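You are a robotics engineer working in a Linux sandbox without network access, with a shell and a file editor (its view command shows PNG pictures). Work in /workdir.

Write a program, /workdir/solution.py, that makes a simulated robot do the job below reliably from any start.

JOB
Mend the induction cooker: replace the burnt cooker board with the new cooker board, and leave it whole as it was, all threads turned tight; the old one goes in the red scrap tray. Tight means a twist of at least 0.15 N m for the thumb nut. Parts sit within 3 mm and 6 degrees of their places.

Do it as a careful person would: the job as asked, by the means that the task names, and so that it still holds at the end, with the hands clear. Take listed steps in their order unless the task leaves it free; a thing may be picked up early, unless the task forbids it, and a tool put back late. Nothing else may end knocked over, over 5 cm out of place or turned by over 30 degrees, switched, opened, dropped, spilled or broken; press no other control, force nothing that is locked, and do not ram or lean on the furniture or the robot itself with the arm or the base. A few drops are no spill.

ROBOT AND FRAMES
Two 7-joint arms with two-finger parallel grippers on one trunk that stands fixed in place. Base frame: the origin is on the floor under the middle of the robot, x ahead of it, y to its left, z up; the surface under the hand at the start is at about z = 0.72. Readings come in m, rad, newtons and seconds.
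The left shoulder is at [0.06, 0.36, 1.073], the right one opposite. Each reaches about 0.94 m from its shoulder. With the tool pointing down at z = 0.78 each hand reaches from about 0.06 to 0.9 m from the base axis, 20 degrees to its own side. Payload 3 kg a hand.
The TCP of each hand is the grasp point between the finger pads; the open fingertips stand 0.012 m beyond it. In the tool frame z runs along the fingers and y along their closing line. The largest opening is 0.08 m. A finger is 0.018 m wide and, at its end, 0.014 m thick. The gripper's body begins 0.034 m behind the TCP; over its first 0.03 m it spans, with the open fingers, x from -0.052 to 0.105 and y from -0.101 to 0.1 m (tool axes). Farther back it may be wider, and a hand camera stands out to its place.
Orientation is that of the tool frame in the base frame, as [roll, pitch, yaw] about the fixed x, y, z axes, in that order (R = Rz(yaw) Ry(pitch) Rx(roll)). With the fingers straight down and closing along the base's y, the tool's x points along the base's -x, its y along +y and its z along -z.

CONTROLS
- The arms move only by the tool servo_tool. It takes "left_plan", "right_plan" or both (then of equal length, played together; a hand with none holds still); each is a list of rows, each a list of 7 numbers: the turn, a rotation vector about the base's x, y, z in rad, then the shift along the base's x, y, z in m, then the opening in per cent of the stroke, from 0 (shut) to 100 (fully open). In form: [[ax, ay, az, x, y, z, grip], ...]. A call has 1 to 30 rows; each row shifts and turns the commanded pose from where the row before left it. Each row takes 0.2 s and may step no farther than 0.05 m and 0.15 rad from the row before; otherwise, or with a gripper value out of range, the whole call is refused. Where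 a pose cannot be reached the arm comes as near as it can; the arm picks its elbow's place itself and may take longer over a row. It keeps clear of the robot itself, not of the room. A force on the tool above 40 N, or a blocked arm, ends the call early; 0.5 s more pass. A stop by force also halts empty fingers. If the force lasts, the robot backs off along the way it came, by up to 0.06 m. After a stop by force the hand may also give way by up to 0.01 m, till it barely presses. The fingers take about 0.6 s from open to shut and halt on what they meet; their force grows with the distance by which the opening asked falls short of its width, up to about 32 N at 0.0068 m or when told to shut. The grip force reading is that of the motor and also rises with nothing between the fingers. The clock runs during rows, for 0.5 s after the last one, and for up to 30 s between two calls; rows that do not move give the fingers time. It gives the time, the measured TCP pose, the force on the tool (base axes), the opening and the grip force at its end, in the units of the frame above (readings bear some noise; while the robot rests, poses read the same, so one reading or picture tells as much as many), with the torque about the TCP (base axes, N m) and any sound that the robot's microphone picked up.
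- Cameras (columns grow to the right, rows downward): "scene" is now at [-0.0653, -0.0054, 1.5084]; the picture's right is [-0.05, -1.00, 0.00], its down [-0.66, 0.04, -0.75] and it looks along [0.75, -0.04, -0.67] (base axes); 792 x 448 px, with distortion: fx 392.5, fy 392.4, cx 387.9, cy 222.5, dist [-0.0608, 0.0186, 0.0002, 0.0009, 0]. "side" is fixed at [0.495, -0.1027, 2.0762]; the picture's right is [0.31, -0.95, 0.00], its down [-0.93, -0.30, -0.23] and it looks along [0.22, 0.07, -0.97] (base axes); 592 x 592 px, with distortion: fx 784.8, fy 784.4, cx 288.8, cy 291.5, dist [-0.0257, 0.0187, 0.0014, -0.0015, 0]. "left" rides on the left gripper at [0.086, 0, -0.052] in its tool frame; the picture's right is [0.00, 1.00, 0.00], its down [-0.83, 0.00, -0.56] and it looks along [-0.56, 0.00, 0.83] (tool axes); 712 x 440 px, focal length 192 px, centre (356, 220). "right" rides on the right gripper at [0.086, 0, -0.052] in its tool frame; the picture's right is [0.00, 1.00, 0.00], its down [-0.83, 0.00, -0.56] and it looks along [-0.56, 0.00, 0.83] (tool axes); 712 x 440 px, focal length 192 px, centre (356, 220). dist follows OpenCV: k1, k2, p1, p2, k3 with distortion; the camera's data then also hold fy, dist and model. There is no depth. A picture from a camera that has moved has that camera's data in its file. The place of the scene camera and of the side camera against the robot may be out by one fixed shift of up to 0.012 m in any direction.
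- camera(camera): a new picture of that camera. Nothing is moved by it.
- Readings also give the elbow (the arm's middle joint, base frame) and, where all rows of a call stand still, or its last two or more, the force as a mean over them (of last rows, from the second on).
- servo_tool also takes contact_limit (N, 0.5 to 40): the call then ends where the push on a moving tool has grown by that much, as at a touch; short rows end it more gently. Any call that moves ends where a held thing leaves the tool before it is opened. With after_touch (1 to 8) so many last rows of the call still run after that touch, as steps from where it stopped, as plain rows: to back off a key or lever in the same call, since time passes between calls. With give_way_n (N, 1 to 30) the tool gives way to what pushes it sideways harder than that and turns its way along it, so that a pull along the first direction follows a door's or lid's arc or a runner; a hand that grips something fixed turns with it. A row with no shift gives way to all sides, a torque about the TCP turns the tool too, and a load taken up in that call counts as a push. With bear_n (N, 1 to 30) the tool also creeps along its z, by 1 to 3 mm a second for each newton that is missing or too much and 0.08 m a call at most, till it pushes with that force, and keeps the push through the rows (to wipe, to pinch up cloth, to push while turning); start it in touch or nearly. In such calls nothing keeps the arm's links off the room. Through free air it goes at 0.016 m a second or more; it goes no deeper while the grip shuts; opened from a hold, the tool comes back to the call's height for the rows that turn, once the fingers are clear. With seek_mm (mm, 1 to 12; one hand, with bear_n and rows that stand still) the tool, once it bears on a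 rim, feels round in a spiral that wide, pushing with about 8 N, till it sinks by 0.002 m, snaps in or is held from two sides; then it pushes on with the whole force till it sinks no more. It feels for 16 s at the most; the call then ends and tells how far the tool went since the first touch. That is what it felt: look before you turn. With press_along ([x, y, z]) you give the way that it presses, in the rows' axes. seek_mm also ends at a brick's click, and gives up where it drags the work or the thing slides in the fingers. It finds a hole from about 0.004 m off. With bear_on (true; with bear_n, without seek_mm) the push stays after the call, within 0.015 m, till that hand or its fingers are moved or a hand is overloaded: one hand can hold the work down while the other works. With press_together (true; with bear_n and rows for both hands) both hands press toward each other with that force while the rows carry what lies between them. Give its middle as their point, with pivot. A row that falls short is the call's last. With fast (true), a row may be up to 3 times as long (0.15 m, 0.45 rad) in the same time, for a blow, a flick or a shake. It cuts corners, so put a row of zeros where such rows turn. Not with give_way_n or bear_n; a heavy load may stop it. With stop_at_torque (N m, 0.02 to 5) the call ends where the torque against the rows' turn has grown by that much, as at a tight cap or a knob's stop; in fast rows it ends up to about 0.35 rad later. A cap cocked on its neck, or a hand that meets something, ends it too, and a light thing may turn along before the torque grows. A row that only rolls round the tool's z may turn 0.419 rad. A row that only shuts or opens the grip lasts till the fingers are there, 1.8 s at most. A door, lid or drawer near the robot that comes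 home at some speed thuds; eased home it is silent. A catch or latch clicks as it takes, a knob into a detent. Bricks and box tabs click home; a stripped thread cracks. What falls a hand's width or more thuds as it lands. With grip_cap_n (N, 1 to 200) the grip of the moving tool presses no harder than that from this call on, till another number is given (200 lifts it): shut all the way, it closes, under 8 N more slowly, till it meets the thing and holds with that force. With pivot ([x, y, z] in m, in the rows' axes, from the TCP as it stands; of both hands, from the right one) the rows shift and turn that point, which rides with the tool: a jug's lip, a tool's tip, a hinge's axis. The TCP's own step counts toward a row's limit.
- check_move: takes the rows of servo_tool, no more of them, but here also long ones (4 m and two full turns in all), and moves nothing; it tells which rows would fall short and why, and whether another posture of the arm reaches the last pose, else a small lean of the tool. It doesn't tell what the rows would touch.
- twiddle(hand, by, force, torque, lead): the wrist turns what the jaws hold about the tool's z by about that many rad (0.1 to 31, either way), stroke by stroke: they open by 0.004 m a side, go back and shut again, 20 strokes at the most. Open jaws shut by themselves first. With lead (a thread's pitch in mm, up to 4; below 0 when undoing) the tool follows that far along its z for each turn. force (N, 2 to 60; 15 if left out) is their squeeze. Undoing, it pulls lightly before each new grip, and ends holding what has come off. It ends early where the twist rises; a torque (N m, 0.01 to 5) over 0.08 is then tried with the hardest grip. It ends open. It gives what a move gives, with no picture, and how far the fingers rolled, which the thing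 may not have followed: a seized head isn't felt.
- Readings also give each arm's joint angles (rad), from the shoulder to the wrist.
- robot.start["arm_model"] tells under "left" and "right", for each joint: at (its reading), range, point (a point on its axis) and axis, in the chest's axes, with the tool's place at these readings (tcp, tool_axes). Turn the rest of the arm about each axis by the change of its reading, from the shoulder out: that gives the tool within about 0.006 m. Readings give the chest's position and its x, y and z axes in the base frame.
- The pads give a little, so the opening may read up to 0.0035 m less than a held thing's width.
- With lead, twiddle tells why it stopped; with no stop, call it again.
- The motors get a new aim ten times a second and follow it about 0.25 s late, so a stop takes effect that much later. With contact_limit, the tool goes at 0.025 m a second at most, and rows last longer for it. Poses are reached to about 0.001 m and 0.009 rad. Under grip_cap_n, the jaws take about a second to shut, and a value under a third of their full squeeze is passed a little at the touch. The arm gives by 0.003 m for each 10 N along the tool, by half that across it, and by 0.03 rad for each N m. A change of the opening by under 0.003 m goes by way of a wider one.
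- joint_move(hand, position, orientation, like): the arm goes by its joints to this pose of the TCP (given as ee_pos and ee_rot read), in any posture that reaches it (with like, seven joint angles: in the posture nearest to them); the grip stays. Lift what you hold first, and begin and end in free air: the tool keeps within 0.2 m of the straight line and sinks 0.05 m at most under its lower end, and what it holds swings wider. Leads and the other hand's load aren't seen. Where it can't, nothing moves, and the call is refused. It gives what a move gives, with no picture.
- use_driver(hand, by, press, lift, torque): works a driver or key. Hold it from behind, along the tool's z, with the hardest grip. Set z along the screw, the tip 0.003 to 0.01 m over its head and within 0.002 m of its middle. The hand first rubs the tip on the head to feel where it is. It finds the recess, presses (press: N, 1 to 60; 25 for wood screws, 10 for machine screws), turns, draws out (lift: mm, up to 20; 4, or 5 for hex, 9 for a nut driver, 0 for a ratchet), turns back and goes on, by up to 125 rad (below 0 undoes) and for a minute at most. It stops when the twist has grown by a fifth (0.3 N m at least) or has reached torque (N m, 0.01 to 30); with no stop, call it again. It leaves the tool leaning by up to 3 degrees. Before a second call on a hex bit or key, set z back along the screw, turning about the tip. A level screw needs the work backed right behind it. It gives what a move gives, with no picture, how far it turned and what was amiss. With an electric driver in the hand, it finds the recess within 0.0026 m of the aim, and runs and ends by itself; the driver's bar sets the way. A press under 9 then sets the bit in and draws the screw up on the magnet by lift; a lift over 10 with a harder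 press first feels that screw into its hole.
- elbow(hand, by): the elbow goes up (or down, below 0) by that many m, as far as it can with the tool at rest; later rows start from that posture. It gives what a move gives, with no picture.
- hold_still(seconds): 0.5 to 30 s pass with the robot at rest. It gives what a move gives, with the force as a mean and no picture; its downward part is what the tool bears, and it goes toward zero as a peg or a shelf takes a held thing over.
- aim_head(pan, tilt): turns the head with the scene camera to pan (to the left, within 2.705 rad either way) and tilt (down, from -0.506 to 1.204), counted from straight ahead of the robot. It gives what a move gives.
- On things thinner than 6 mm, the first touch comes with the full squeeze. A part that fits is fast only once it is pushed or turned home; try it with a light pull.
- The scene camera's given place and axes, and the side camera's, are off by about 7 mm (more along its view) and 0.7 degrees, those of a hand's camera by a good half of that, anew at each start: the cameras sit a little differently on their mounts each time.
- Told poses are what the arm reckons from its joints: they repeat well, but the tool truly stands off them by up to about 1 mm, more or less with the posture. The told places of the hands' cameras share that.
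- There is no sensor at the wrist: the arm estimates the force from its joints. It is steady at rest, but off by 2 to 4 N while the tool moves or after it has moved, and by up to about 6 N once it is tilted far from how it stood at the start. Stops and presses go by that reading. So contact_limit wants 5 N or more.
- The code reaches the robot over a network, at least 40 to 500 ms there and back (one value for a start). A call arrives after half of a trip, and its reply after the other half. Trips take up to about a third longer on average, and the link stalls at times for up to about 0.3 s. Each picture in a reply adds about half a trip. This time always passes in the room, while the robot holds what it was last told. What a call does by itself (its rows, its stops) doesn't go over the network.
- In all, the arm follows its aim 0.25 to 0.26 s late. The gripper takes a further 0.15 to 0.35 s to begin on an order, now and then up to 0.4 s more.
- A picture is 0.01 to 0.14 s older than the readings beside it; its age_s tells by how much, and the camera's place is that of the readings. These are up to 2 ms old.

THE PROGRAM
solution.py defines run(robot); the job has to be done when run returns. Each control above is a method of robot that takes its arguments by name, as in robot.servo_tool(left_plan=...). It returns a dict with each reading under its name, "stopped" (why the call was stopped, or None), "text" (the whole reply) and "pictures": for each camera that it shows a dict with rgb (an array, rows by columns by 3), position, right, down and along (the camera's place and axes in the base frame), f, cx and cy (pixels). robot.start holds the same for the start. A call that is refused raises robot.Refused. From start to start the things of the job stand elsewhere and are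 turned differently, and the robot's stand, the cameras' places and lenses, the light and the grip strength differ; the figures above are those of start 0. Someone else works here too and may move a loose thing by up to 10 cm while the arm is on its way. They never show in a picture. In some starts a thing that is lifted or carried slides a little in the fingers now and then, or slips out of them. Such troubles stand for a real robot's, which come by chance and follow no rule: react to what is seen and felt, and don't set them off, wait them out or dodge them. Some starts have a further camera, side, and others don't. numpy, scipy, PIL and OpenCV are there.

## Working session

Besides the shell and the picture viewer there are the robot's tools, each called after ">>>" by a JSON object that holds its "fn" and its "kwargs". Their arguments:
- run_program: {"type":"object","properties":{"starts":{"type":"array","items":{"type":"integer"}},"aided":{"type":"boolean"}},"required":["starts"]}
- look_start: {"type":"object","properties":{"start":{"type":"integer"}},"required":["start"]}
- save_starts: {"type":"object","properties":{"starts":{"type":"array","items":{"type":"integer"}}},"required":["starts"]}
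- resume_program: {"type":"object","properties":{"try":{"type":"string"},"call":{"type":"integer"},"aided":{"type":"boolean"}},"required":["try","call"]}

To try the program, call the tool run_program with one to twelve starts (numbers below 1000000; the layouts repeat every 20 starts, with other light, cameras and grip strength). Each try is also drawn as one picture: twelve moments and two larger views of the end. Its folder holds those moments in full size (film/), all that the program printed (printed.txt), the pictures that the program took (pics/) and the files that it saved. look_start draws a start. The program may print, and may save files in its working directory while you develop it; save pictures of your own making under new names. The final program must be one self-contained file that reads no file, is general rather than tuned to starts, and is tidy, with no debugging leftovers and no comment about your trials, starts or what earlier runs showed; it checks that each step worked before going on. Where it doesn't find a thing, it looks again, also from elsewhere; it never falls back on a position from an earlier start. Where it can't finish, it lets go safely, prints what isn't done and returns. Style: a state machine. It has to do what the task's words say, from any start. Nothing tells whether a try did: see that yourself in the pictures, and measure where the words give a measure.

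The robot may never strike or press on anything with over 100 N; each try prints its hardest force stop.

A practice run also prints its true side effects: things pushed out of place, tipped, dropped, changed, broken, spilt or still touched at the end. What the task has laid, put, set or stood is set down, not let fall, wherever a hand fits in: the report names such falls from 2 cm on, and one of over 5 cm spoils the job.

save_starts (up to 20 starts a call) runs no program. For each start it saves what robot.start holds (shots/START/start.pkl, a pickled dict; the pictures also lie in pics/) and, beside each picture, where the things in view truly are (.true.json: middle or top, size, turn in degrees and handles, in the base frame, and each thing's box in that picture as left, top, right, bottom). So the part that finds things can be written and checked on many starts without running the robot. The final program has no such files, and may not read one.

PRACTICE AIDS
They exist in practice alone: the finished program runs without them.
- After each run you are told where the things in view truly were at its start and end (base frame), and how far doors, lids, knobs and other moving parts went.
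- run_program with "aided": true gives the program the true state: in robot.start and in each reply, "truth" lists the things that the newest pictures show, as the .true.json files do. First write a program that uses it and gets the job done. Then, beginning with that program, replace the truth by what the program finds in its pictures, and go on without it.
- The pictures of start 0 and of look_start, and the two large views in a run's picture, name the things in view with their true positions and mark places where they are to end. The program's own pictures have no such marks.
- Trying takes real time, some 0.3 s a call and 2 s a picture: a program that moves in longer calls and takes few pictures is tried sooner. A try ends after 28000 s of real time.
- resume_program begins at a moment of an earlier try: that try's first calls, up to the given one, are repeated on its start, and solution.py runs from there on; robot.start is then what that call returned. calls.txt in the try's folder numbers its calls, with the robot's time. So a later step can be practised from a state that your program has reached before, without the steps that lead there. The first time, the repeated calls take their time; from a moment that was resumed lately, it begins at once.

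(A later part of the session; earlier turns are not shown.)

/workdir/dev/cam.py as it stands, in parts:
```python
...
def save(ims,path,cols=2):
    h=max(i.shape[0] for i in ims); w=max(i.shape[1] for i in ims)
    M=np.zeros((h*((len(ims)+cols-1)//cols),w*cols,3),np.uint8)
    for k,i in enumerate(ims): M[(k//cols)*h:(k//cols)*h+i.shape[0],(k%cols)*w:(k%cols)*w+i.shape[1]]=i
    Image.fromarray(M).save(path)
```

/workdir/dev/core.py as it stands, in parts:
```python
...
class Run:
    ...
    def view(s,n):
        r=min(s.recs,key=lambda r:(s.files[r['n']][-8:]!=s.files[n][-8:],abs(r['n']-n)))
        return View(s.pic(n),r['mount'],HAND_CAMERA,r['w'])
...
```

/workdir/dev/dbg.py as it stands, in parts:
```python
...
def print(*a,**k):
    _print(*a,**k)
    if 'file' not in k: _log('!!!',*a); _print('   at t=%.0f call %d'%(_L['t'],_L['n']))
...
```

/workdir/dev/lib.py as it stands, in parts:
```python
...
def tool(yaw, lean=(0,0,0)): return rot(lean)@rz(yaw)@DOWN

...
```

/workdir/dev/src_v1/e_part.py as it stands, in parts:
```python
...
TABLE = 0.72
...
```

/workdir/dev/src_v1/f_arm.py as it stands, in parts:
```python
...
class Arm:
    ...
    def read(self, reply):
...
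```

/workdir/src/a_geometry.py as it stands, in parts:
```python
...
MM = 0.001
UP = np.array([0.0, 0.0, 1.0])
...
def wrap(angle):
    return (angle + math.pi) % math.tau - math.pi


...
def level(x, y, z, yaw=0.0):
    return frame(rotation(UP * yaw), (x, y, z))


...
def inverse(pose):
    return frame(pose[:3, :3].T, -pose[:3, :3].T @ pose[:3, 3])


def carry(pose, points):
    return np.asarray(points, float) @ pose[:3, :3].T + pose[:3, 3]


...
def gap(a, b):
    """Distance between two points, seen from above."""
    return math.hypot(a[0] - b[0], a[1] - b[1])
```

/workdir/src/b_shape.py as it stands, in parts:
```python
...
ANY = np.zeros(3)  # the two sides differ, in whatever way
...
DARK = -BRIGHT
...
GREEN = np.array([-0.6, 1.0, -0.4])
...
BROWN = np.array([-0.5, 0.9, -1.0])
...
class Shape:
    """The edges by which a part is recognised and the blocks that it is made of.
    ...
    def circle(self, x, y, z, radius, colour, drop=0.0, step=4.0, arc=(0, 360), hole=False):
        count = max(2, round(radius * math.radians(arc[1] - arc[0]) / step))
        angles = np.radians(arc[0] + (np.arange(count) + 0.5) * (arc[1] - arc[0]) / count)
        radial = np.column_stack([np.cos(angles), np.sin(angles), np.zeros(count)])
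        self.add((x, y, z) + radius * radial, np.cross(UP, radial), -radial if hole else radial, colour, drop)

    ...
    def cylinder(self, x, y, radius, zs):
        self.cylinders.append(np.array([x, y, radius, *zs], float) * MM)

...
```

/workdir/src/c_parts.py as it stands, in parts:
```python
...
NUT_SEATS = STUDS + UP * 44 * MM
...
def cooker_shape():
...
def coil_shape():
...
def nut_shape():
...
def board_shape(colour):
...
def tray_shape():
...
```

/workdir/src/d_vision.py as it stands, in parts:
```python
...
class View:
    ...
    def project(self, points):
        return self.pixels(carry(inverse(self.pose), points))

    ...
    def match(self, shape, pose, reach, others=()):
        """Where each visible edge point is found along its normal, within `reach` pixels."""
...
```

```bash
cd /workdir; cat dev/dbg.py dev/core.py dev/nutfit.py dev/mont.py; ls runs; ls runs/013_start4 | head; ls runs/013_start4/pics | head -5; ls shots/0 shots/0/pics
```

```text
# ===== dev instrumentation =====
import pickle as _pk, time as _tm, functools as _ft
_L={'t':0,'n':0,'truth':[],'views':[],'pic':None}
def _ps(P): return 'None' if P is None else '(%.1f %.1f %.1f y%.2f t%.2f)'%(*(P[:3,3]*1e3),math.degrees(heading(P)),math.degrees(tilt(P)))
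_LOG=open('dbg.txt','w')
def _log(*a): print('%6.1f #%d'%(_L['t'],_L['n']),*a,file=_LOG,flush=True)
class _R:
    def __init__(s,r): s.r=r; s.start=r.start; s.Refused=r.Refused
    def __getattr__(s,k):
        def f(**kw):
            r=getattr(s.r,k)(**kw); _L['n']+=1
            if 't' in r: _L['t']=r['t']
            if k=='camera': _L['truth']=r.get('truth',[]); _L['pic']=_L['n']
            else:
                h='left' if 'left_plan' in kw else 'right'
                ex=[l for l in r['text'].split('\n') if l and not l.startswith(('left','right','chest','head','t:'))]
                _log('   .',h[0],len(kw.get(h+'_plan',[])),[round(x*1e3,1) for x in r[h+'_ee_pos']],'F',r[h+'_force'],'Tz',r[h+'_ft_torque'][2],'w',r[h+'_gripper_width'],*[e[:150] for e in ex])
            return r
        return f
_TN={'cooker':'opened induction cooker','tray':'red scrap tray','coil':'heating coil','burnt board':'burnt cooker board','new board':'new cooker board','thumb nut':'thumb nut'}
def _truth(part):
    c=[t for t in _L['truth'] if t['name']==_TN[part.name]]
    if not c or part.pose is None: return ''
    t=min(c,key=lambda t:gap(t['centre'],part.place)); return 'true(%d %d %d y%d t%d)'%(t['centre'][0]*1e3+.5,math.floor(t['centre'][1]*1e3+.5),t['foot_top_z'][0]*1e3+.5,(t['yaw']+270)%360-180,t['tilt'])
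_find=Part.find
def _f(self,view,others=(),anywhere=True):
    t=_tm.time(); g=self.pose; ok=_find(self,view,others,anywhere)
    sh=refine([view],self.shape,self.pose,self.spread,others,(1.5,))[1] if self.pose is not None else 0
    _log('  find',self.name,ok,_ps(self.pose),'%.2f'%sh,_truth(self),'%.1fs'%(_tm.time()-t))
    _L['views'].append(dict(n=_L['pic'],part=self.name,mount=inverse(view.told)@view.pose,w=view.opening,guess=g,pose=self.pose,ok=ok,share=sh,anywhere=anywhere,others=[(_L['names'].get(id(s)),p) for s,p in others]))
    return ok
Part.find=_f
def _wrap(name):
    f=getattr(Job,name)
    def g(self,*a,**k):
        _log('>',name,*[getattr(x,'name','') for x in a]); r=f(self,*a,**k)
        if r is not None and not isinstance(r,View): _log('<',name,r,_truth(a[1]) if len(a)>1 and isinstance(a[1],Part) else '')
        if name=='calibrate': M=a[0].mount; _log('  mount',(M[:3,3]*1e3).round(1),(rotation_vector(M[:3,:3])*1e3).round(1))
        return r
    setattr(Job,name,g)
for _n in [s.name.lower() for s in State][:-1]+'calibrate free_spot pick line_up rest_height set_down insert is_seated centre_on comes_free felt_twist let_go'.split(): _wrap(_n)
_print=print
def print(*a,**k):
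    _print(*a,**k)
    if 'file' not in k: _log('!!!',*a); _print('   at t=%.0f call %d'%(_L['t'],_L['n']))
def run(robot):
    j=Job(_R(robot)); _L['names']={id(p.shape):p.name for p in j.parts}
    try: j.run()
    finally: _pk.dump(_L['views'],open('views.pkl','wb'))
import pickle, json, sys, glob, os
sys.path.insert(0,'/workdir/dev')
for f in sorted(glob.glob('/workdir/src/*.py')): exec(open(f).read())
from PIL import Image
import cam as C
np.set_printoptions(linewidth=200,suppress=True)
K=frame(Rotation.from_matrix(np.array([[0,1,0],[-0.8269,0,-0.5624],[-0.5624,0,0.8269]]).T).as_matrix(),(0.0865,0,-0.0517))
def overlay(view,items,k=2,crop=None,reach=2):
    im=cv2.resize(np.uint8(np.clip(view.rgb*1.2,0,255)),None,fx=k,fy=k,interpolation=cv2.INTER_CUBIC)
    cs,_=cv2.findContours(cv2.resize(view.clear,None,fx=k,fy=k,interpolation=cv2.INTER_NEAREST),cv2.RETR_LIST,cv2.CHAIN_APPROX_NONE); cv2.drawContours(im,cs,-1,(255,255,0),1)
    for i,(shape,pose) in enumerate(items):
        pts,found,normal,w=view.match(shape,pose,reach,items[:i]+items[i+1:])
        px=view.project(carry(pose,pts)); e=((px-found)*normal).sum(1)
        for p,ee,ww in zip(px,e,w):
            col=(0,255,0) if abs(ee)<0.7 and ww>.3 else (255,0,255) if ww>.3 else (255,0,0)
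            cv2.circle(im,tuple(np.int32(((p+.5)*k-.5)*16)),16,col,-1,cv2.LINE_AA,4)
    if crop: im=im[int(crop[1]*k):int(crop[3]*k),int(crop[0]*k):int(crop[2]*k)]
    return im
def logs(s,run='011'): return pickle.load(open(f'/workdir/runs/{run}_start{s}/log.pkl','rb'))
def tr(L,name):
    for e in L[::-1]:
        for t in e['truth']:
            if t['name']==name: return t
def ps(P): return '(%.1f %.1f %.1f | yaw %.2f tilt %.2f)'%(*(P[:3,3]*1e3),math.degrees(heading(P)),math.degrees(tilt(P)))
class Run:
    def __init__(s,name):
        s.d='/workdir/runs/'+name; s.recs=pickle.load(open(s.d+'/views.pkl','rb'))
        calls=[int(l.split()[0]) for l in open(s.d+'/calls.txt') if l[0].isdigit() and 'camera' in l]
        files=[f for f in sorted(glob.glob(s.d+'/pics/*.png'),key=lambda f:int(os.path.basename(f).split('_')[0])) if not os.path.basename(f).startswith('000')]
        s.files=dict(zip(calls,files))
    def pic(s,n):
        f=s.files[n]; p=json.load(open(f[:-4]+'.json')); p['rgb']=np.array(Image.open(f).convert('RGB')); return p
    def view(s,n):
        r=min(s.recs,key=lambda r:(s.files[r['n']][-8:]!=s.files[n][-8:],abs(r['n']-n)))
        return View(s.pic(n),r['mount'],HAND_CAMERA,r['w'])
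    def rec(s,n,part): return [r for r in s.recs if r['n']==n and r['part']==part][-1]
exec(open('dev/core.py').read())
from scipy.optimize import minimize
R=Run('013_start4'); views=[R.view(n) for n in (79,95,97,105,139,141,148,93)]
ck=cooker_shape(); cp=R.rec(67,'cooker')['pose']; others=[(ck,cp),(coil_shape(),cp@level(*COIL_SEAT))]
P=frame(rotation((-math.pi/2,0,0)),(.701,-.1085,.738))
sh=nut_shape()
P,s=refine(views,sh,P,[.01]*3+[.1]*3,others); print(ps(P),P[:3,2],s,carry(P,(0,0,.01)))
ims=[]
for v in views:
    px=v.project(carry(P,(0,0,.008))); h=30
    im=overlay(v,[(sh,P)],6,(px[0]-h,px[1]-h,px[0]+h,px[1]+h)); ims.append(cv2.resize(im,(350,350)))
Image.fromarray(np.vstack([np.hstack(ims[:4]),np.hstack(ims[4:])])).save('dev/a.png')
import sys
from PIL import Image, ImageDraw
# usage: mont.py out cols scale crop(l,t,r,b or -) files...
out,cols,sc,crop=sys.argv[1],int(sys.argv[2]),float(sys.argv[3]),sys.argv[4]
ims=[]
for f in sys.argv[5:]:
    im=Image.open(f).convert('RGB')
    if crop!='-': im=im.crop(tuple(map(int,crop.split(','))))
    im=im.resize((int(im.width*sc),int(im.height*sc)),Image.LANCZOS)
    ImageDraw.Draw(im).text((3,3),'/'.join(f.split('/')[-3::2]),fill=(255,255,0))
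    ims.append(im)
w=max(i.width for i in ims);h=max(i.height for i in ims)
M=Image.new('RGB',(cols*w,((len(ims)+cols-1)//cols)*h))
for k,i in enumerate(ims): M.paste(i,((k%cols)*w,(k//cols)*h))
M.save(out)
002_start0
003_start0
004_start0
005_start0
006_start1
006_start12
006_start18
006_start7
007_start0
008_start0
009_start0
010_start0
011_start0
011_start1
011_start10
011_start12
011_start15
011_start2
011_start4
011_start6
011_start7
011_start9
012_start0
012_start1
012_start12
012_start7
013_start10
013_start11
013_start13
013_start14
013_start15
013_start2
013_start3
013_start4
013_start5
013_start6
013_start8
013_start9
calls.txt
dbg.txt
film
film.png
pics
printed.txt
solution.py
views.pkl
000_left.json
000_left.png
000_right.json
000_right.png
000_scene.json
shots/0:
pics
start.pkl

shots/0/pics:
000_left.json
000_left.png
000_left.true.json
000_right.json
000_right.png
000_right.true.json
000_scene.json
000_scene.png
000_scene.true.json
000_side.json
000_side.png
000_side.true.json
```

View /workdir/start0/pics/000_scene.png

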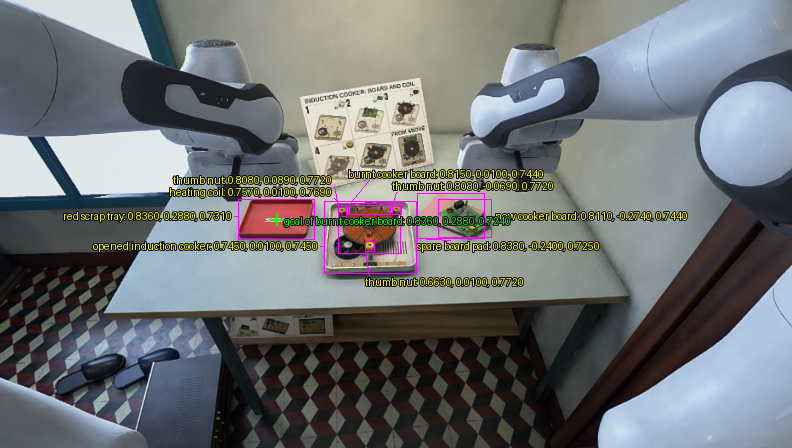

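View /workdir/start0/pics/000_side.png

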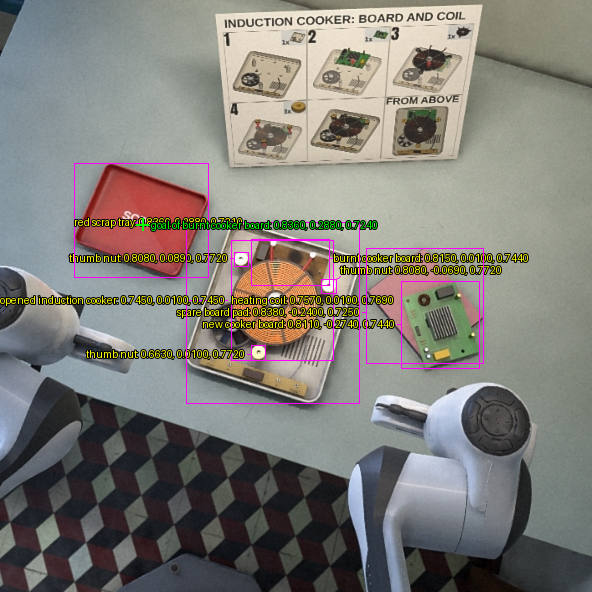

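```bash
cd /workdir; for d in runs/013_* runs/012_*; do echo "== $d"; cat $d/printed.txt | cut -c1-140 | head -24; done
```

```text
== runs/013_start10
While trying to find the cooker: 100.125 is not a number from 0 to 100
   at t=0 call 0
While trying to find the cooker: 100.125 is not a number from 0 to 100
   at t=0 call 0
While trying to find the cooker: 100.125 is not a number from 0 to 100
   at t=0 call 0
While trying to find the cooker: 100.125 is not a number from 0 to 100
   at t=0 call 0
While trying to find the cooker: 100.125 is not a number from 0 to 100
   at t=0 call 0
While trying to find the cooker: 100.125 is not a number from 0 to 100
   at t=0 call 0
Not done: find the cooker; draw the cooker within reach; take off the thumb nuts; lift out the coil; put the burnt board in the tray; lay th
   at t=0 call 0
== runs/013_start11
While trying to slide the cooker back to its place: stopped in row 15 (right hand): the force on the tool passed its limit at 40 N (the read
   at t=1088 call 531
While trying to slide the cooker back to its place: stopped in row 7 (right hand): the force on the tool passed its limit at 40 N (the readi
   at t=1105 call 539
The cooker is mended.
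   at t=1129 call 551
== runs/013_start13
While trying to turn the thumb nuts tight: the thumb nut is not on its stud
   at t=660 call 345
While trying to put the thumb nuts back: the cooker is not where it was
   at t=679 call 358
While trying to put the thumb nuts back: the cooker is not where it was
   at t=704 call 373
While trying to put the thumb nuts back: the cooker is not where it was
   at t=730 call 388
While trying to put the thumb nuts back: the cooker is not where it was
   at t=753 call 403
While trying to put the thumb nuts back: the left arm fell short of its aim
   at t=770 call 412
While trying to put the thumb nuts back: the thumb nut does not stay in one place
   at t=807 call 436
Not done: put the thumb nuts back; turn the thumb nuts tight; slide the cooker back to its place
   at t=813 call 439
== runs/013_start14
While trying to lift out the coil: the hand met something on its way down
   at t=445 call 219
While trying to lift out the coil: the hand met something on its way down
   at t=491 call 239
While trying to put the burnt board in the tray: stopped in row 8 (left hand): the held thing left the tool
   at t=561 call 274
The cooker is mended.
   at t=1165 call 618
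== runs/013_start15
While trying to put the burnt board in the tray: stopped in row 10 (left hand): the held thing left the tool
   at t=439 call 235
The cooker is mended.
   at t=1061 call 605
== runs/013_start2
While trying to find the cooker: 100.125 is not a number from 0 to 100
   at t=0 call 0
While trying to find the cooker: 100.125 is not a number from 0 to 100
   at t=0 call 0
While trying to find the cooker: 100.125 is not a number from 0 to 100
   at t=0 call 0
While trying to find the cooker: 100.125 is not a number from 0 to 100
   at t=0 call 0
While trying to find the cooker: 100.125 is not a number from 0 to 100
   at t=0 call 0
While trying to find the cooker: 100.125 is not a number from 0 to 100
   at t=0 call 0
Not done: find the cooker; draw the cooker within reach; take off the thumb nuts; lift out the coil; put the burnt board in the tray; lay th
   at t=0 call 0
== runs/013_start3
While trying to slide the cooker back to its place: stopped in row 4 (right hand): the force on the tool passed its limit at 40 N (the readi
   at t=1000 call 573
The cooker is mended.
   at t=1024 call 585
== runs/013_start4
While trying to take off the thumb nuts: stopped in row 12 (right hand): the held thing left the tool
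   at t=175 call 73
While trying to take off the thumb nuts: the thumb nut does not stay in one place
   at t=224 call 99
While trying to take off the thumb nuts: the thumb nut does not stay in one place
   at t=270 call 123
While trying to take off the thumb nuts: the right arm fell short of its aim
   at t=315 call 144
While trying to take off the thumb nuts: the thumb nut is not in the fingers as it should be
   at t=349 call 161
While trying to take off the thumb nuts: stopped in row 1 (right hand): the held thing left the tool
   at t=352 call 163
Not done: take off the thumb nuts; lift out the coil; put the burnt board in the tray; lay the new board ready; seat the new board; put the 
   at t=361 call 166
== runs/013_start5
While trying to find the cooker: 100.125 is not a number from 0 to 100
   at t=0 call 0
While trying to find the cooker: 100.125 is not a number from 0 to 100
   at t=0 call 0
While trying to find the cooker: 100.125 is not a number from 0 to 100
   at t=0 call 0
While trying to find the cooker: 100.125 is not a number from 0 to 100
   at t=0 call 0
While trying to find the cooker: 100.125 is not a number from 0 to 100
   at t=0 call 0
While trying to find the cooker: 100.125 is not a number from 0 to 100
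   at t=0 call 0
Not done: find the cooker; draw the cooker within reach; take off the thumb nuts; lift out the coil; put the burnt board in the tray; lay th
   at t=0 call 0
== runs/013_start6
The cooker is mended.
   at t=1108 call 530
== runs/013_start8
While trying to find the cooker: 100.24999999999999 is not a number from 0 to 100
   at t=0 call 0
While trying to find the cooker: 100.24999999999999 is not a number from 0 to 100
   at t=0 call 0
While trying to find the cooker: 100.24999999999999 is not a number from 0 to 100
   at t=0 call 0
While trying to find the cooker: 100.24999999999999 is not a number from 0 to 100
   at t=0 call 0
While trying to find the cooker: 100.24999999999999 is not a number from 0 to 100
   at t=0 call 0
While trying to find the cooker: 100.24999999999999 is not a number from 0 to 100
   at t=0 call 0
Not done: find the cooker; draw the cooker within reach; take off the thumb nuts; lift out the coil; put the burnt board in the tray; lay th
   at t=0 call 0
== runs/013_start9
While trying to find the cooker: 100.125 is not a number from 0 to 100
   at t=0 call 0
While trying to find the cooker: 100.125 is not a number from 0 to 100
   at t=0 call 0
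While trying to find the cooker: 100.125 is not a number from 0 to 100
   at t=0 call 0
While trying to find the cooker: 100.125 is not a number from 0 to 100
   at t=0 call 0
While trying to find the cooker: 100.125 is not a number from 0 to 100
   at t=0 call 0
While trying to find the cooker: 100.125 is not a number from 0 to 100
   at t=0 call 0
Not done: find the cooker; draw the cooker within reach; take off the thumb nuts; lift out the coil; put the burnt board in the tray; lay th
   at t=0 call 0
== runs/012_start0
While trying to turn the thumb nuts tight: the thumb nut does not get tight
   at t=878 call 491
While trying to turn the thumb nuts tight: the left arm fell short of its aim
   at t=932 call 516
While trying to turn the thumb nuts tight: the thumb nut does not get tight
   at t=1239 call 709
While trying to turn the thumb nuts tight: the thumb nut does not get tight
   at t=1528 call 895
While trying to turn the thumb nuts tight: the thumb nut does not get tight
   at t=1820 call 1081
While trying to turn the thumb nuts tight: the thumb nut does not get tight
   at t=2109 call 1267
Not done: turn the thumb nuts tight; slide the cooker back to its place
   at t=2115 call 1270
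== runs/012_start1
The cooker is mended.
   at t=1036 call 472
== runs/012_start12
The cooker is mended.
   at t=979 call 533
== runs/012_start7
While trying to lay the new board ready: stopped in row 12 (right hand): the held thing left the tool
   at t=531 call 265
While trying to lay the new board ready: stopped in row 7 (right hand): the held thing left the tool
   at t=554 call 279
The cooker is mended.
   at t=1083 call 541
```

```bash
cd /workdir; grep -v '   \.' runs/012_start0/dbg.txt | cut -c1-130 | head -120
```

```text
   0.0 #0 > survey
   5.6 #4   find cooker True (743.0 11.0 716.0 y-0.20 t0.26) 0.84 true(745 10 720 y0 t0) 2.5s
   5.6 #4 > calibrate right
  19.6 #14   find cooker True (742.9 10.6 716.2 y-0.15 t0.04) 0.87 true(745 10 720 y0 t0) 0.0s
  19.6 #15   find cooker True (744.4 9.5 719.8 y-0.04 t0.03) 0.90 true(745 10 720 y0 t0) 0.0s
  19.6 #15   mount [-0.8  2.6 -3.1] [-3.5 -2.5 -5.4]
  19.6 #15 < survey State.DRAW_NEAR 
  19.6 #15 > draw_near
  24.8 #17   find cooker True (744.2 9.6 719.9 y-0.02 t0.00) 0.90 true(745 10 720 y0 t0) 0.0s
  40.2 #24   find cooker True (675.9 7.5 720.0 y-0.31 t0.00) 0.92 true(677 8 720 y0 t0) 0.0s
  40.2 #24 < draw_near State.UNDO_NUT 
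  40.2 #24 > undo_nut
  40.2 #24 > free_spot right thumb nut  
  44.1 #26 < free_spot [ 0.626 -0.202] true(740 -71 764 y0 t0)
  48.2 #28   find cooker True (675.9 7.7 720.1 y-0.34 t0.00) 0.90 true(677 8 720 y0 t0) 0.0s
  52.5 #29 > centre_on right thumb nut 
  52.5 #30   find cooker True (676.0 7.4 720.2 y-0.36 t0.01) 0.90 true(677 8 720 y0 t0) 0.0s
  53.7 #31 < centre_on -0.00010192075985360205 true(740 -71 764 y0 t0)
  55.6 #32 > centre_on right thumb nut
  55.6 #33   find cooker True (676.2 7.8 720.4 y-0.35 t0.02) 0.82 true(677 8 720 y0 t0) 0.0s
  56.8 #34 < centre_on -9.553783504234747e-05 true(740 -71 764 y0 t0)
  76.6 #40 > centre_on right thumb nut
  76.6 #41   find cooker True (676.2 7.7 720.3 y-0.25 t0.02) 0.85 true(677 8 720 y0 t0) 0.0s
  77.8 #42 < centre_on 0.0019774812110188167 true(740 -71 766 y-34 t0)
  88.2 #45 > comes_free right
  90.1 #47 < comes_free False 
  96.9 #49 > comes_free right
  98.9 #51 < comes_free False 
 102.2 #52 > centre_on right thumb nut
 102.2 #53   find cooker True (676.4 7.6 720.2 y-0.33 t0.02) 0.86 true(677 8 720 y0 t0) 0.0s
 103.4 #54 < centre_on 0.0038878549459768763 true(740 -71 768 y-68 t0)
 106.7 #55 > comes_free right
 108.6 #57 < comes_free False 
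 115.0 #59 > comes_free right
 117.1 #61 < comes_free False 
 124.5 #63 > comes_free right
 126.4 #65 < comes_free False 
 130.6 #66 > centre_on right thumb nut
 130.6 #67   find cooker True (676.0 7.4 720.2 y-0.41 t0.01) 0.89 true(677 8 720 y0 t0) 0.0s
 131.8 #68 < centre_on 0.00582215571995659 true(739 -72 770 y-100 t0)
 135.1 #69 > comes_free right
 136.2 #70 < comes_free True 
 138.4 #72   find thumb nut True (737.8 -71.9 788.1 y171.93 t0.00) 0.82 true(739 -71 789 y129 t0) 0.0s
 138.4 #72 > set_down right thumb nut 
 144.0 #74   find thumb nut True (624.3 -201.7 788.7 y0.20 t0.00) 0.92 true(625 -202 789 y-43 t1) 0.0s
 149.8 #76 > rest_height right thumb nut 
 154.4 #77 < rest_height -0.0006627220434406444 true(625 -202 789 y-43 t1)
 157.4 #80   find thumb nut True (625.4 -201.2 718.3 y-0.14 t0.00) 1.00 true(625 -201 720 y-43 t0) 0.0s
 157.4 #80 < undo_nut State.UNDO_NUT 
 157.4 #80 > undo_nut
 157.4 #80 > free_spot right thumb nut  
 161.2 #82 < free_spot [ 0.576 -0.2  ] true(595 8 764 y0 t0)
 164.4 #84   find cooker True (675.8 7.1 719.9 y-0.49 t0.03) 0.94 true(677 8 720 y0 t0) 0.0s
 167.9 #85 > centre_on right thumb nut 
 167.9 #86   find cooker True (676.2 7.0 720.1 y-0.53 t0.00) 0.91 true(677 8 720 y0 t0) 0.0s
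 169.8 #87 < centre_on -8.809510550200628e-05 true(595 8 764 y0 t0)
 171.7 #88 > centre_on right thumb nut
 171.7 #89   find cooker True (676.2 7.1 720.3 y-0.52 t0.04) 0.90 true(677 8 720 y0 t0) 0.0s
 172.9 #90 < centre_on -4.308314235934585e-05 true(595 8 764 y0 t0)
 192.7 #96 > centre_on right thumb nut
 192.7 #97   find cooker True (675.9 6.9 720.2 y-0.50 t0.04) 0.89 true(676 8 720 y0 t0) 0.0s
 193.9 #98 < centre_on 0.0017521954904229364 true(594 8 766 y-35 t0)
 203.6 #101 > comes_free right
 205.5 #103 < comes_free False 
 211.9 #105 > comes_free right
 213.9 #107 < comes_free False 
 218.0 #108 > centre_on right thumb nut
 218.0 #109   find cooker True (675.6 7.3 720.3 y-0.46 t0.03) 0.90 true(676 8 720 y0 t0) 0.0s
 219.2 #110 < centre_on 0.003743685975327593 true(594 8 768 y-67 t0)
 222.3 #111 > comes_free right
 224.3 #113 < comes_free False 
 230.6 #115 > comes_free right
 232.6 #117 < comes_free False 
 240.0 #119 > comes_free right
 242.0 #121 < comes_free False 
 245.1 #122 > centre_on right thumb nut
 245.1 #123   find cooker True (675.0 7.6 720.4 y-0.62 t0.03) 0.90 true(676 8 720 y-1 t0) 0.0s
 246.3 #124 < centre_on 0.005690652187060885 true(594 9 770 y-99 t0)
 249.9 #125 > comes_free right
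 251.2 #126 < comes_free True 
 253.5 #128   find thumb nut True (592.7 8.1 788.0 y-176.54 t0.00) 0.94 true(594 9 789 y130 t0) 0.0s
 253.5 #128 > set_down right thumb nut 
 259.0 #130   find thumb nut True (577.7 -202.8 784.0 y0.17 t0.00) 0.84 true(576 -203 786 y-53 t1) 0.0s
 264.5 #132 > rest_height right thumb nut 
 269.5 #133 < rest_height -0.001893047623873212 true(576 -203 786 y-53 t1)
 272.4 #136   find thumb nut True (574.8 -202.9 718.3 y0.37 t0.00) 1.00 true(574 -203 720 y-53 t0) 0.0s
 272.4 #136 < undo_nut State.UNDO_NUT 
 272.4 #136 > undo_nut
 275.2 #137 > calibrate left
 288.4 #147   find cooker True (676.9 6.1 720.1 y-0.58 t0.03) 0.92 true(676 8 720 y-1 t0) 0.0s
 288.4 #148   find cooker True (676.0 7.9 719.8 y-0.94 t0.01) 0.94 true(676 8 720 y-1 t0) 0.0s
 288.4 #148   mount [ 2.  -1.4 -0.9] [ 1.9 -4.4  4.8]
 288.4 #148 > free_spot left thumb nut  
 294.3 #150 < free_spot [0.626 0.218] true(740 86 764 y-1 t0)
 297.6 #152   find cooker True (676.6 8.5 719.9 y-0.87 t0.02) 0.87 true(676 8 720 y-1 t0) 0.0s
 302.6 #153 > centre_on left thumb nut 
 302.6 #154   find cooker True (675.4 8.2 720.1 y-0.90 t0.05) 0.90 true(676 8 720 y-1 t0) 0.0s
 303.8 #155 < centre_on -0.00014468179936277803 true(740 86 764 y-1 t0)
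 305.6 #156 > centre_on left thumb nut
 305.6 #157   find cooker True (675.3 7.9 720.3 y-0.89 t0.04) 0.86 true(676 8 720 y-1 t0) 0.0s
 306.8 #158 < centre_on -0.00018121101903145753 true(740 86 764 y-1 t0)
 326.6 #164 > centre_on left thumb nut
 326.6 #165   find cooker True (675.7 7.8 720.4 y-1.00 t0.04) 0.88 true(676 8 720 y-1 t0) 0.0s
 327.8 #166 < centre_on 0.001727774081857092 true(741 86 766 y-33 t0)
 337.7 #169 > comes_free left
 339.6 #171 < comes_free False 
 346.2 #173 > comes_free left
 348.1 #175 < comes_free False 
 351.4 #176 > centre_on left thumb nut
 351.4 #177   find cooker True (675.8 7.6 720.2 y-0.84 t0.02) 0.88 true(676 8 720 y-1 t0) 0.0s
 352.6 #178 < centre_on 0.0036470766707767943 true(740 86 768 y-66 t0)
 355.9 #179 > comes_free left
 358.6 #181 < comes_free False 
 366.7 #183 > comes_free left
 368.7 #185 < comes_free False 
 376.4 #187 > comes_free left
 378.4 #189 < comes_free False 
 381.7 #190 > centre_on left thumb nut
 381.7 #191   find cooker True (675.7 7.6 720.3 y-0.95 t0.03) 0.88 true(676 7 720 y-1 t0) 0.0s
 382.9 #192 < centre_on 0.005520186792915882 true(741 85 770 y-101 t0)
```

```bash
cd /workdir; cat > dev/nutdata.py <<'E'
exec(open('dev/core.py').read())
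SH={'cooker':cooker_shape(),'coil':coil_shape(),'burnt board':board_shape(BROWN),'new board':board_shape(GREEN),'tray':tray_shape()}
RUNS=['012_start0','012_start1','012_start12','012_start7','013_start3','013_start6','013_start11','013_start13','013_start14','013_start15','013_start4']
def nutviews(kind,limit=6):
    for name in RUNS:
        R=Run(name); out=[]
        for r in R.recs:
            if not r['ok'] or r['n'] not in R.files or np.allclose(r['mount'],np.eye(4),atol=1e-6): continue
            oth=[(SH[n],p) for n,p in r['others'] if n in SH]
            if kind=='stud' and r['part']=='cooker' and r['n']<170:
                nuts=[p for n,p in r['others'] if n=='thumb nut']
                v=None
                for p,seat in zip(nuts,NUT_SEATS):
                    S=r['pose']@level(*seat)
                    if np.linalg.norm(p[:3,3]-S[:3,3])<.0012 and abs(p[2,3]-S[2,3])<.0004:
                        v=v or R.view(r['n'])
                        if gap(v.tool[:3,3],S[:3,3])<.01: out.append((name,r['n'],v,S,oth+[(SH['cooker'],r['pose'])]))
            if kind=='table' and r['part']=='thumb nut' and r['pose'][2,3]<TABLE+.005 and r['n']>75 and name!='013_start4':
                out.append((name,r['n'],R.view(r['n']),level(*r['pose'][:2,3],TABLE),oth))
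            if kind=='hand' and r['part']=='thumb nut' and not r['anywhere'] and name!='013_start4':
                out.append((name,r['n'],R.view(r['n']),r['pose'],oth))
        yield from out[::max(1,len(out)//limit)][:limit]
E
cat > dev/t.py <<'E'
exec(open('dev/nutdata.py').read())
rows=[]
sh=nut_shape()
for kind in ('stud','table','hand'):
    D=list(nutviews(kind,1)); ims=[]
    for name,n,v,P,oth in D:
        px=v.project(carry(P,(0,0,.008))); h=32
        im=cv2.resize(np.uint8(np.clip(v.rgb[int(px[1]-h):int(px[1]+h),int(px[0]-h):int(px[0]+h)],0,255)),(180,180),interpolation=cv2.INTER_CUBIC); ims.append(im)
    ims+=[ims[0]*0]*(11-len(ims)); rows.append(np.hstack(ims[:10]))
Image.fromarray(np.vstack(rows)).save('dev/a.png')
E
python dev/t.py
```

```text
(no output)
```

View /workdir/dev/a.png

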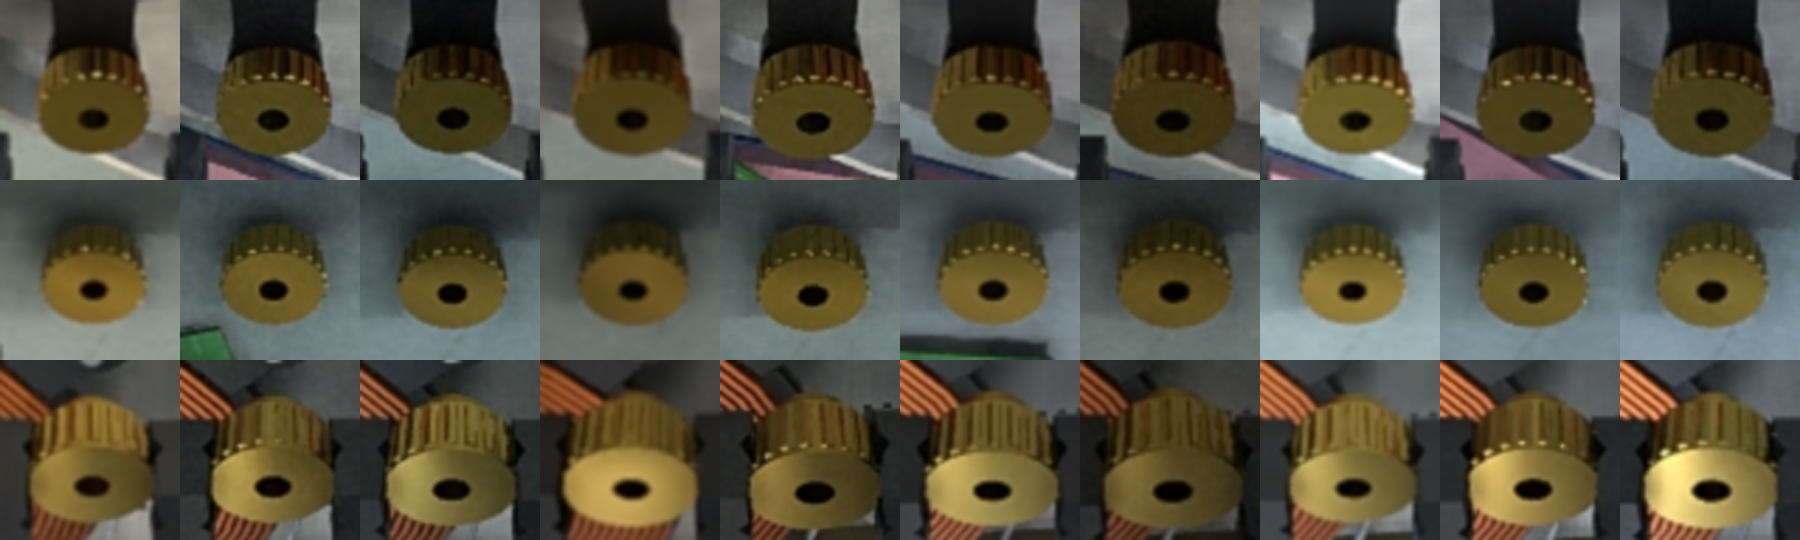

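```bash
cd /workdir; cat > dev/t.py <<'E'
exec(open('dev/nutdata.py').read())
D={k:list(nutviews(k,6)) for k in ('stud','table','hand')}
pickle.dump({k:[(a,b,v.__dict__,P,[(next(n for n in SH if SH[n] is s),p) for s,p in o]) for a,b,v,P,o in d] for k,d in D.items()},open('/tmp/nd.pkl','wb'))
def ring(z,r,col,step):
    s=Shape(); s.circle(0,0,z,r,col,step=step); s.cylinder(0,0,10.4,(6.2,14.3)); s.cylinder(0,0,6,(.4,6.2)); return s
for kind in ('stud','table'):
  print(kind,len(D[kind]))
  for z,r,col in ((14.6,10.9,ANY),(5.9,10.9,ANY),(0.2,7,ANY),(14.8,3,DARK)):
    s=ring(z,r,col,1.5); A=[];b=[];W=[];ang=[]
    for name,n,v,P,oth in D[kind]:
        pts,found,nor,w=v.match(s,P,2.5,oth)
        if not len(pts): continue
        p0=v.project(carry(P,pts)); rad=pts*(1,1,0); rad/=np.linalg.norm(rad,axis=1,keepdims=True)
        dr=((v.project(carry(P,pts+rad*MM))-p0)*nor).sum(1); dz=((v.project(carry(P,pts+UP*MM))-p0)*nor).sum(1)
        A.append(np.c_[dr,dz]); b.append(((found-p0)*nor).sum(1)); W.append(w)
        e=carry(inverse(P),v.pose[:3,3]); ang.append(np.degrees(np.abs(wrap(np.arctan2(pts[:,1],pts[:,0])-math.atan2(e[1],e[0])))))
    if not A: print(z,r,'none'); continue
    A,b,W,ang=np.vstack(A),np.concatenate(b),np.concatenate(W),np.concatenate(ang)
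    x=np.zeros(2)
    for i in range(10):
        w=W/(1+((b-A@x)/.7)**2); x=np.linalg.solve(A.T@(A*w[:,None])+np.eye(2),A.T@(w*b))
    print(z,r,'->dr,dz',x.round(2),'n',len(b),'share %.2f -> %.2f'%((W*(abs(b)<.9)).mean(),(W*(abs(b-A@x)<.9)).mean()),'by angle',[(round(float(np.median(b[m])),2),round(float(W[m].mean()),1)) for m in [(ang>=a)&(ang<a+36) for a in range(0,180,36)] if m.sum()>5])
E
python dev/t.py
```

```text
stud 59
14.6 10.9 ->dr,dz [0.52 0.29] n 2711 share 0.43 -> 0.75 by angle [(0.51, 0.9), (0.35, 0.9), (1.07, 0.9), (1.12, 1.0), (1.07, 1.0)]
5.9 10.9 ->dr,dz [ 0.45 -0.45] n 1517 share 0.25 -> 0.80 by angle [(1.31, 1.0), (1.09, 1.0), (0.82, 1.0)]
0.2 7 ->dr,dz [1.55 2.46] n 731 share 0.49 -> 0.74 by angle [(-0.84, 0.9), (0.28, 1.0), (0.6, 0.9)]
14.8 3 ->dr,dz [0.08 0.26] n 767 share 0.95 -> 0.99 by angle [(-0.38, 1.0), (-0.17, 1.0), (0.24, 1.0), (0.47, 1.0), (0.49, 1.0)]
table 59
14.6 10.9 ->dr,dz [ 0.49 -1.  ] n 2714 share 0.53 -> 0.82 by angle [(1.28, 0.9), (1.24, 0.9), (0.58, 1.0), (-0.26, 1.0), (-0.55, 1.0)]
5.9 10.9 ->dr,dz [ 0.57 -1.18] n 1524 share 0.22 -> 0.56 by angle [(1.16, 0.8), (1.08, 1.0), (0.77, 1.0)]
0.2 7 ->dr,dz [ 1.25 -0.01] n 394 share 0.15 -> 0.65 by angle [(1.47, 1.0), (1.15, 0.8)]
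14.8 3 ->dr,dz [-0.07 -1.08] n 767 share 0.58 -> 0.91 by angle [(1.05, 1.0), (0.6, 1.0), (-0.11, 1.0), (-0.88, 1.0), (-1.05, 1.0)]
```

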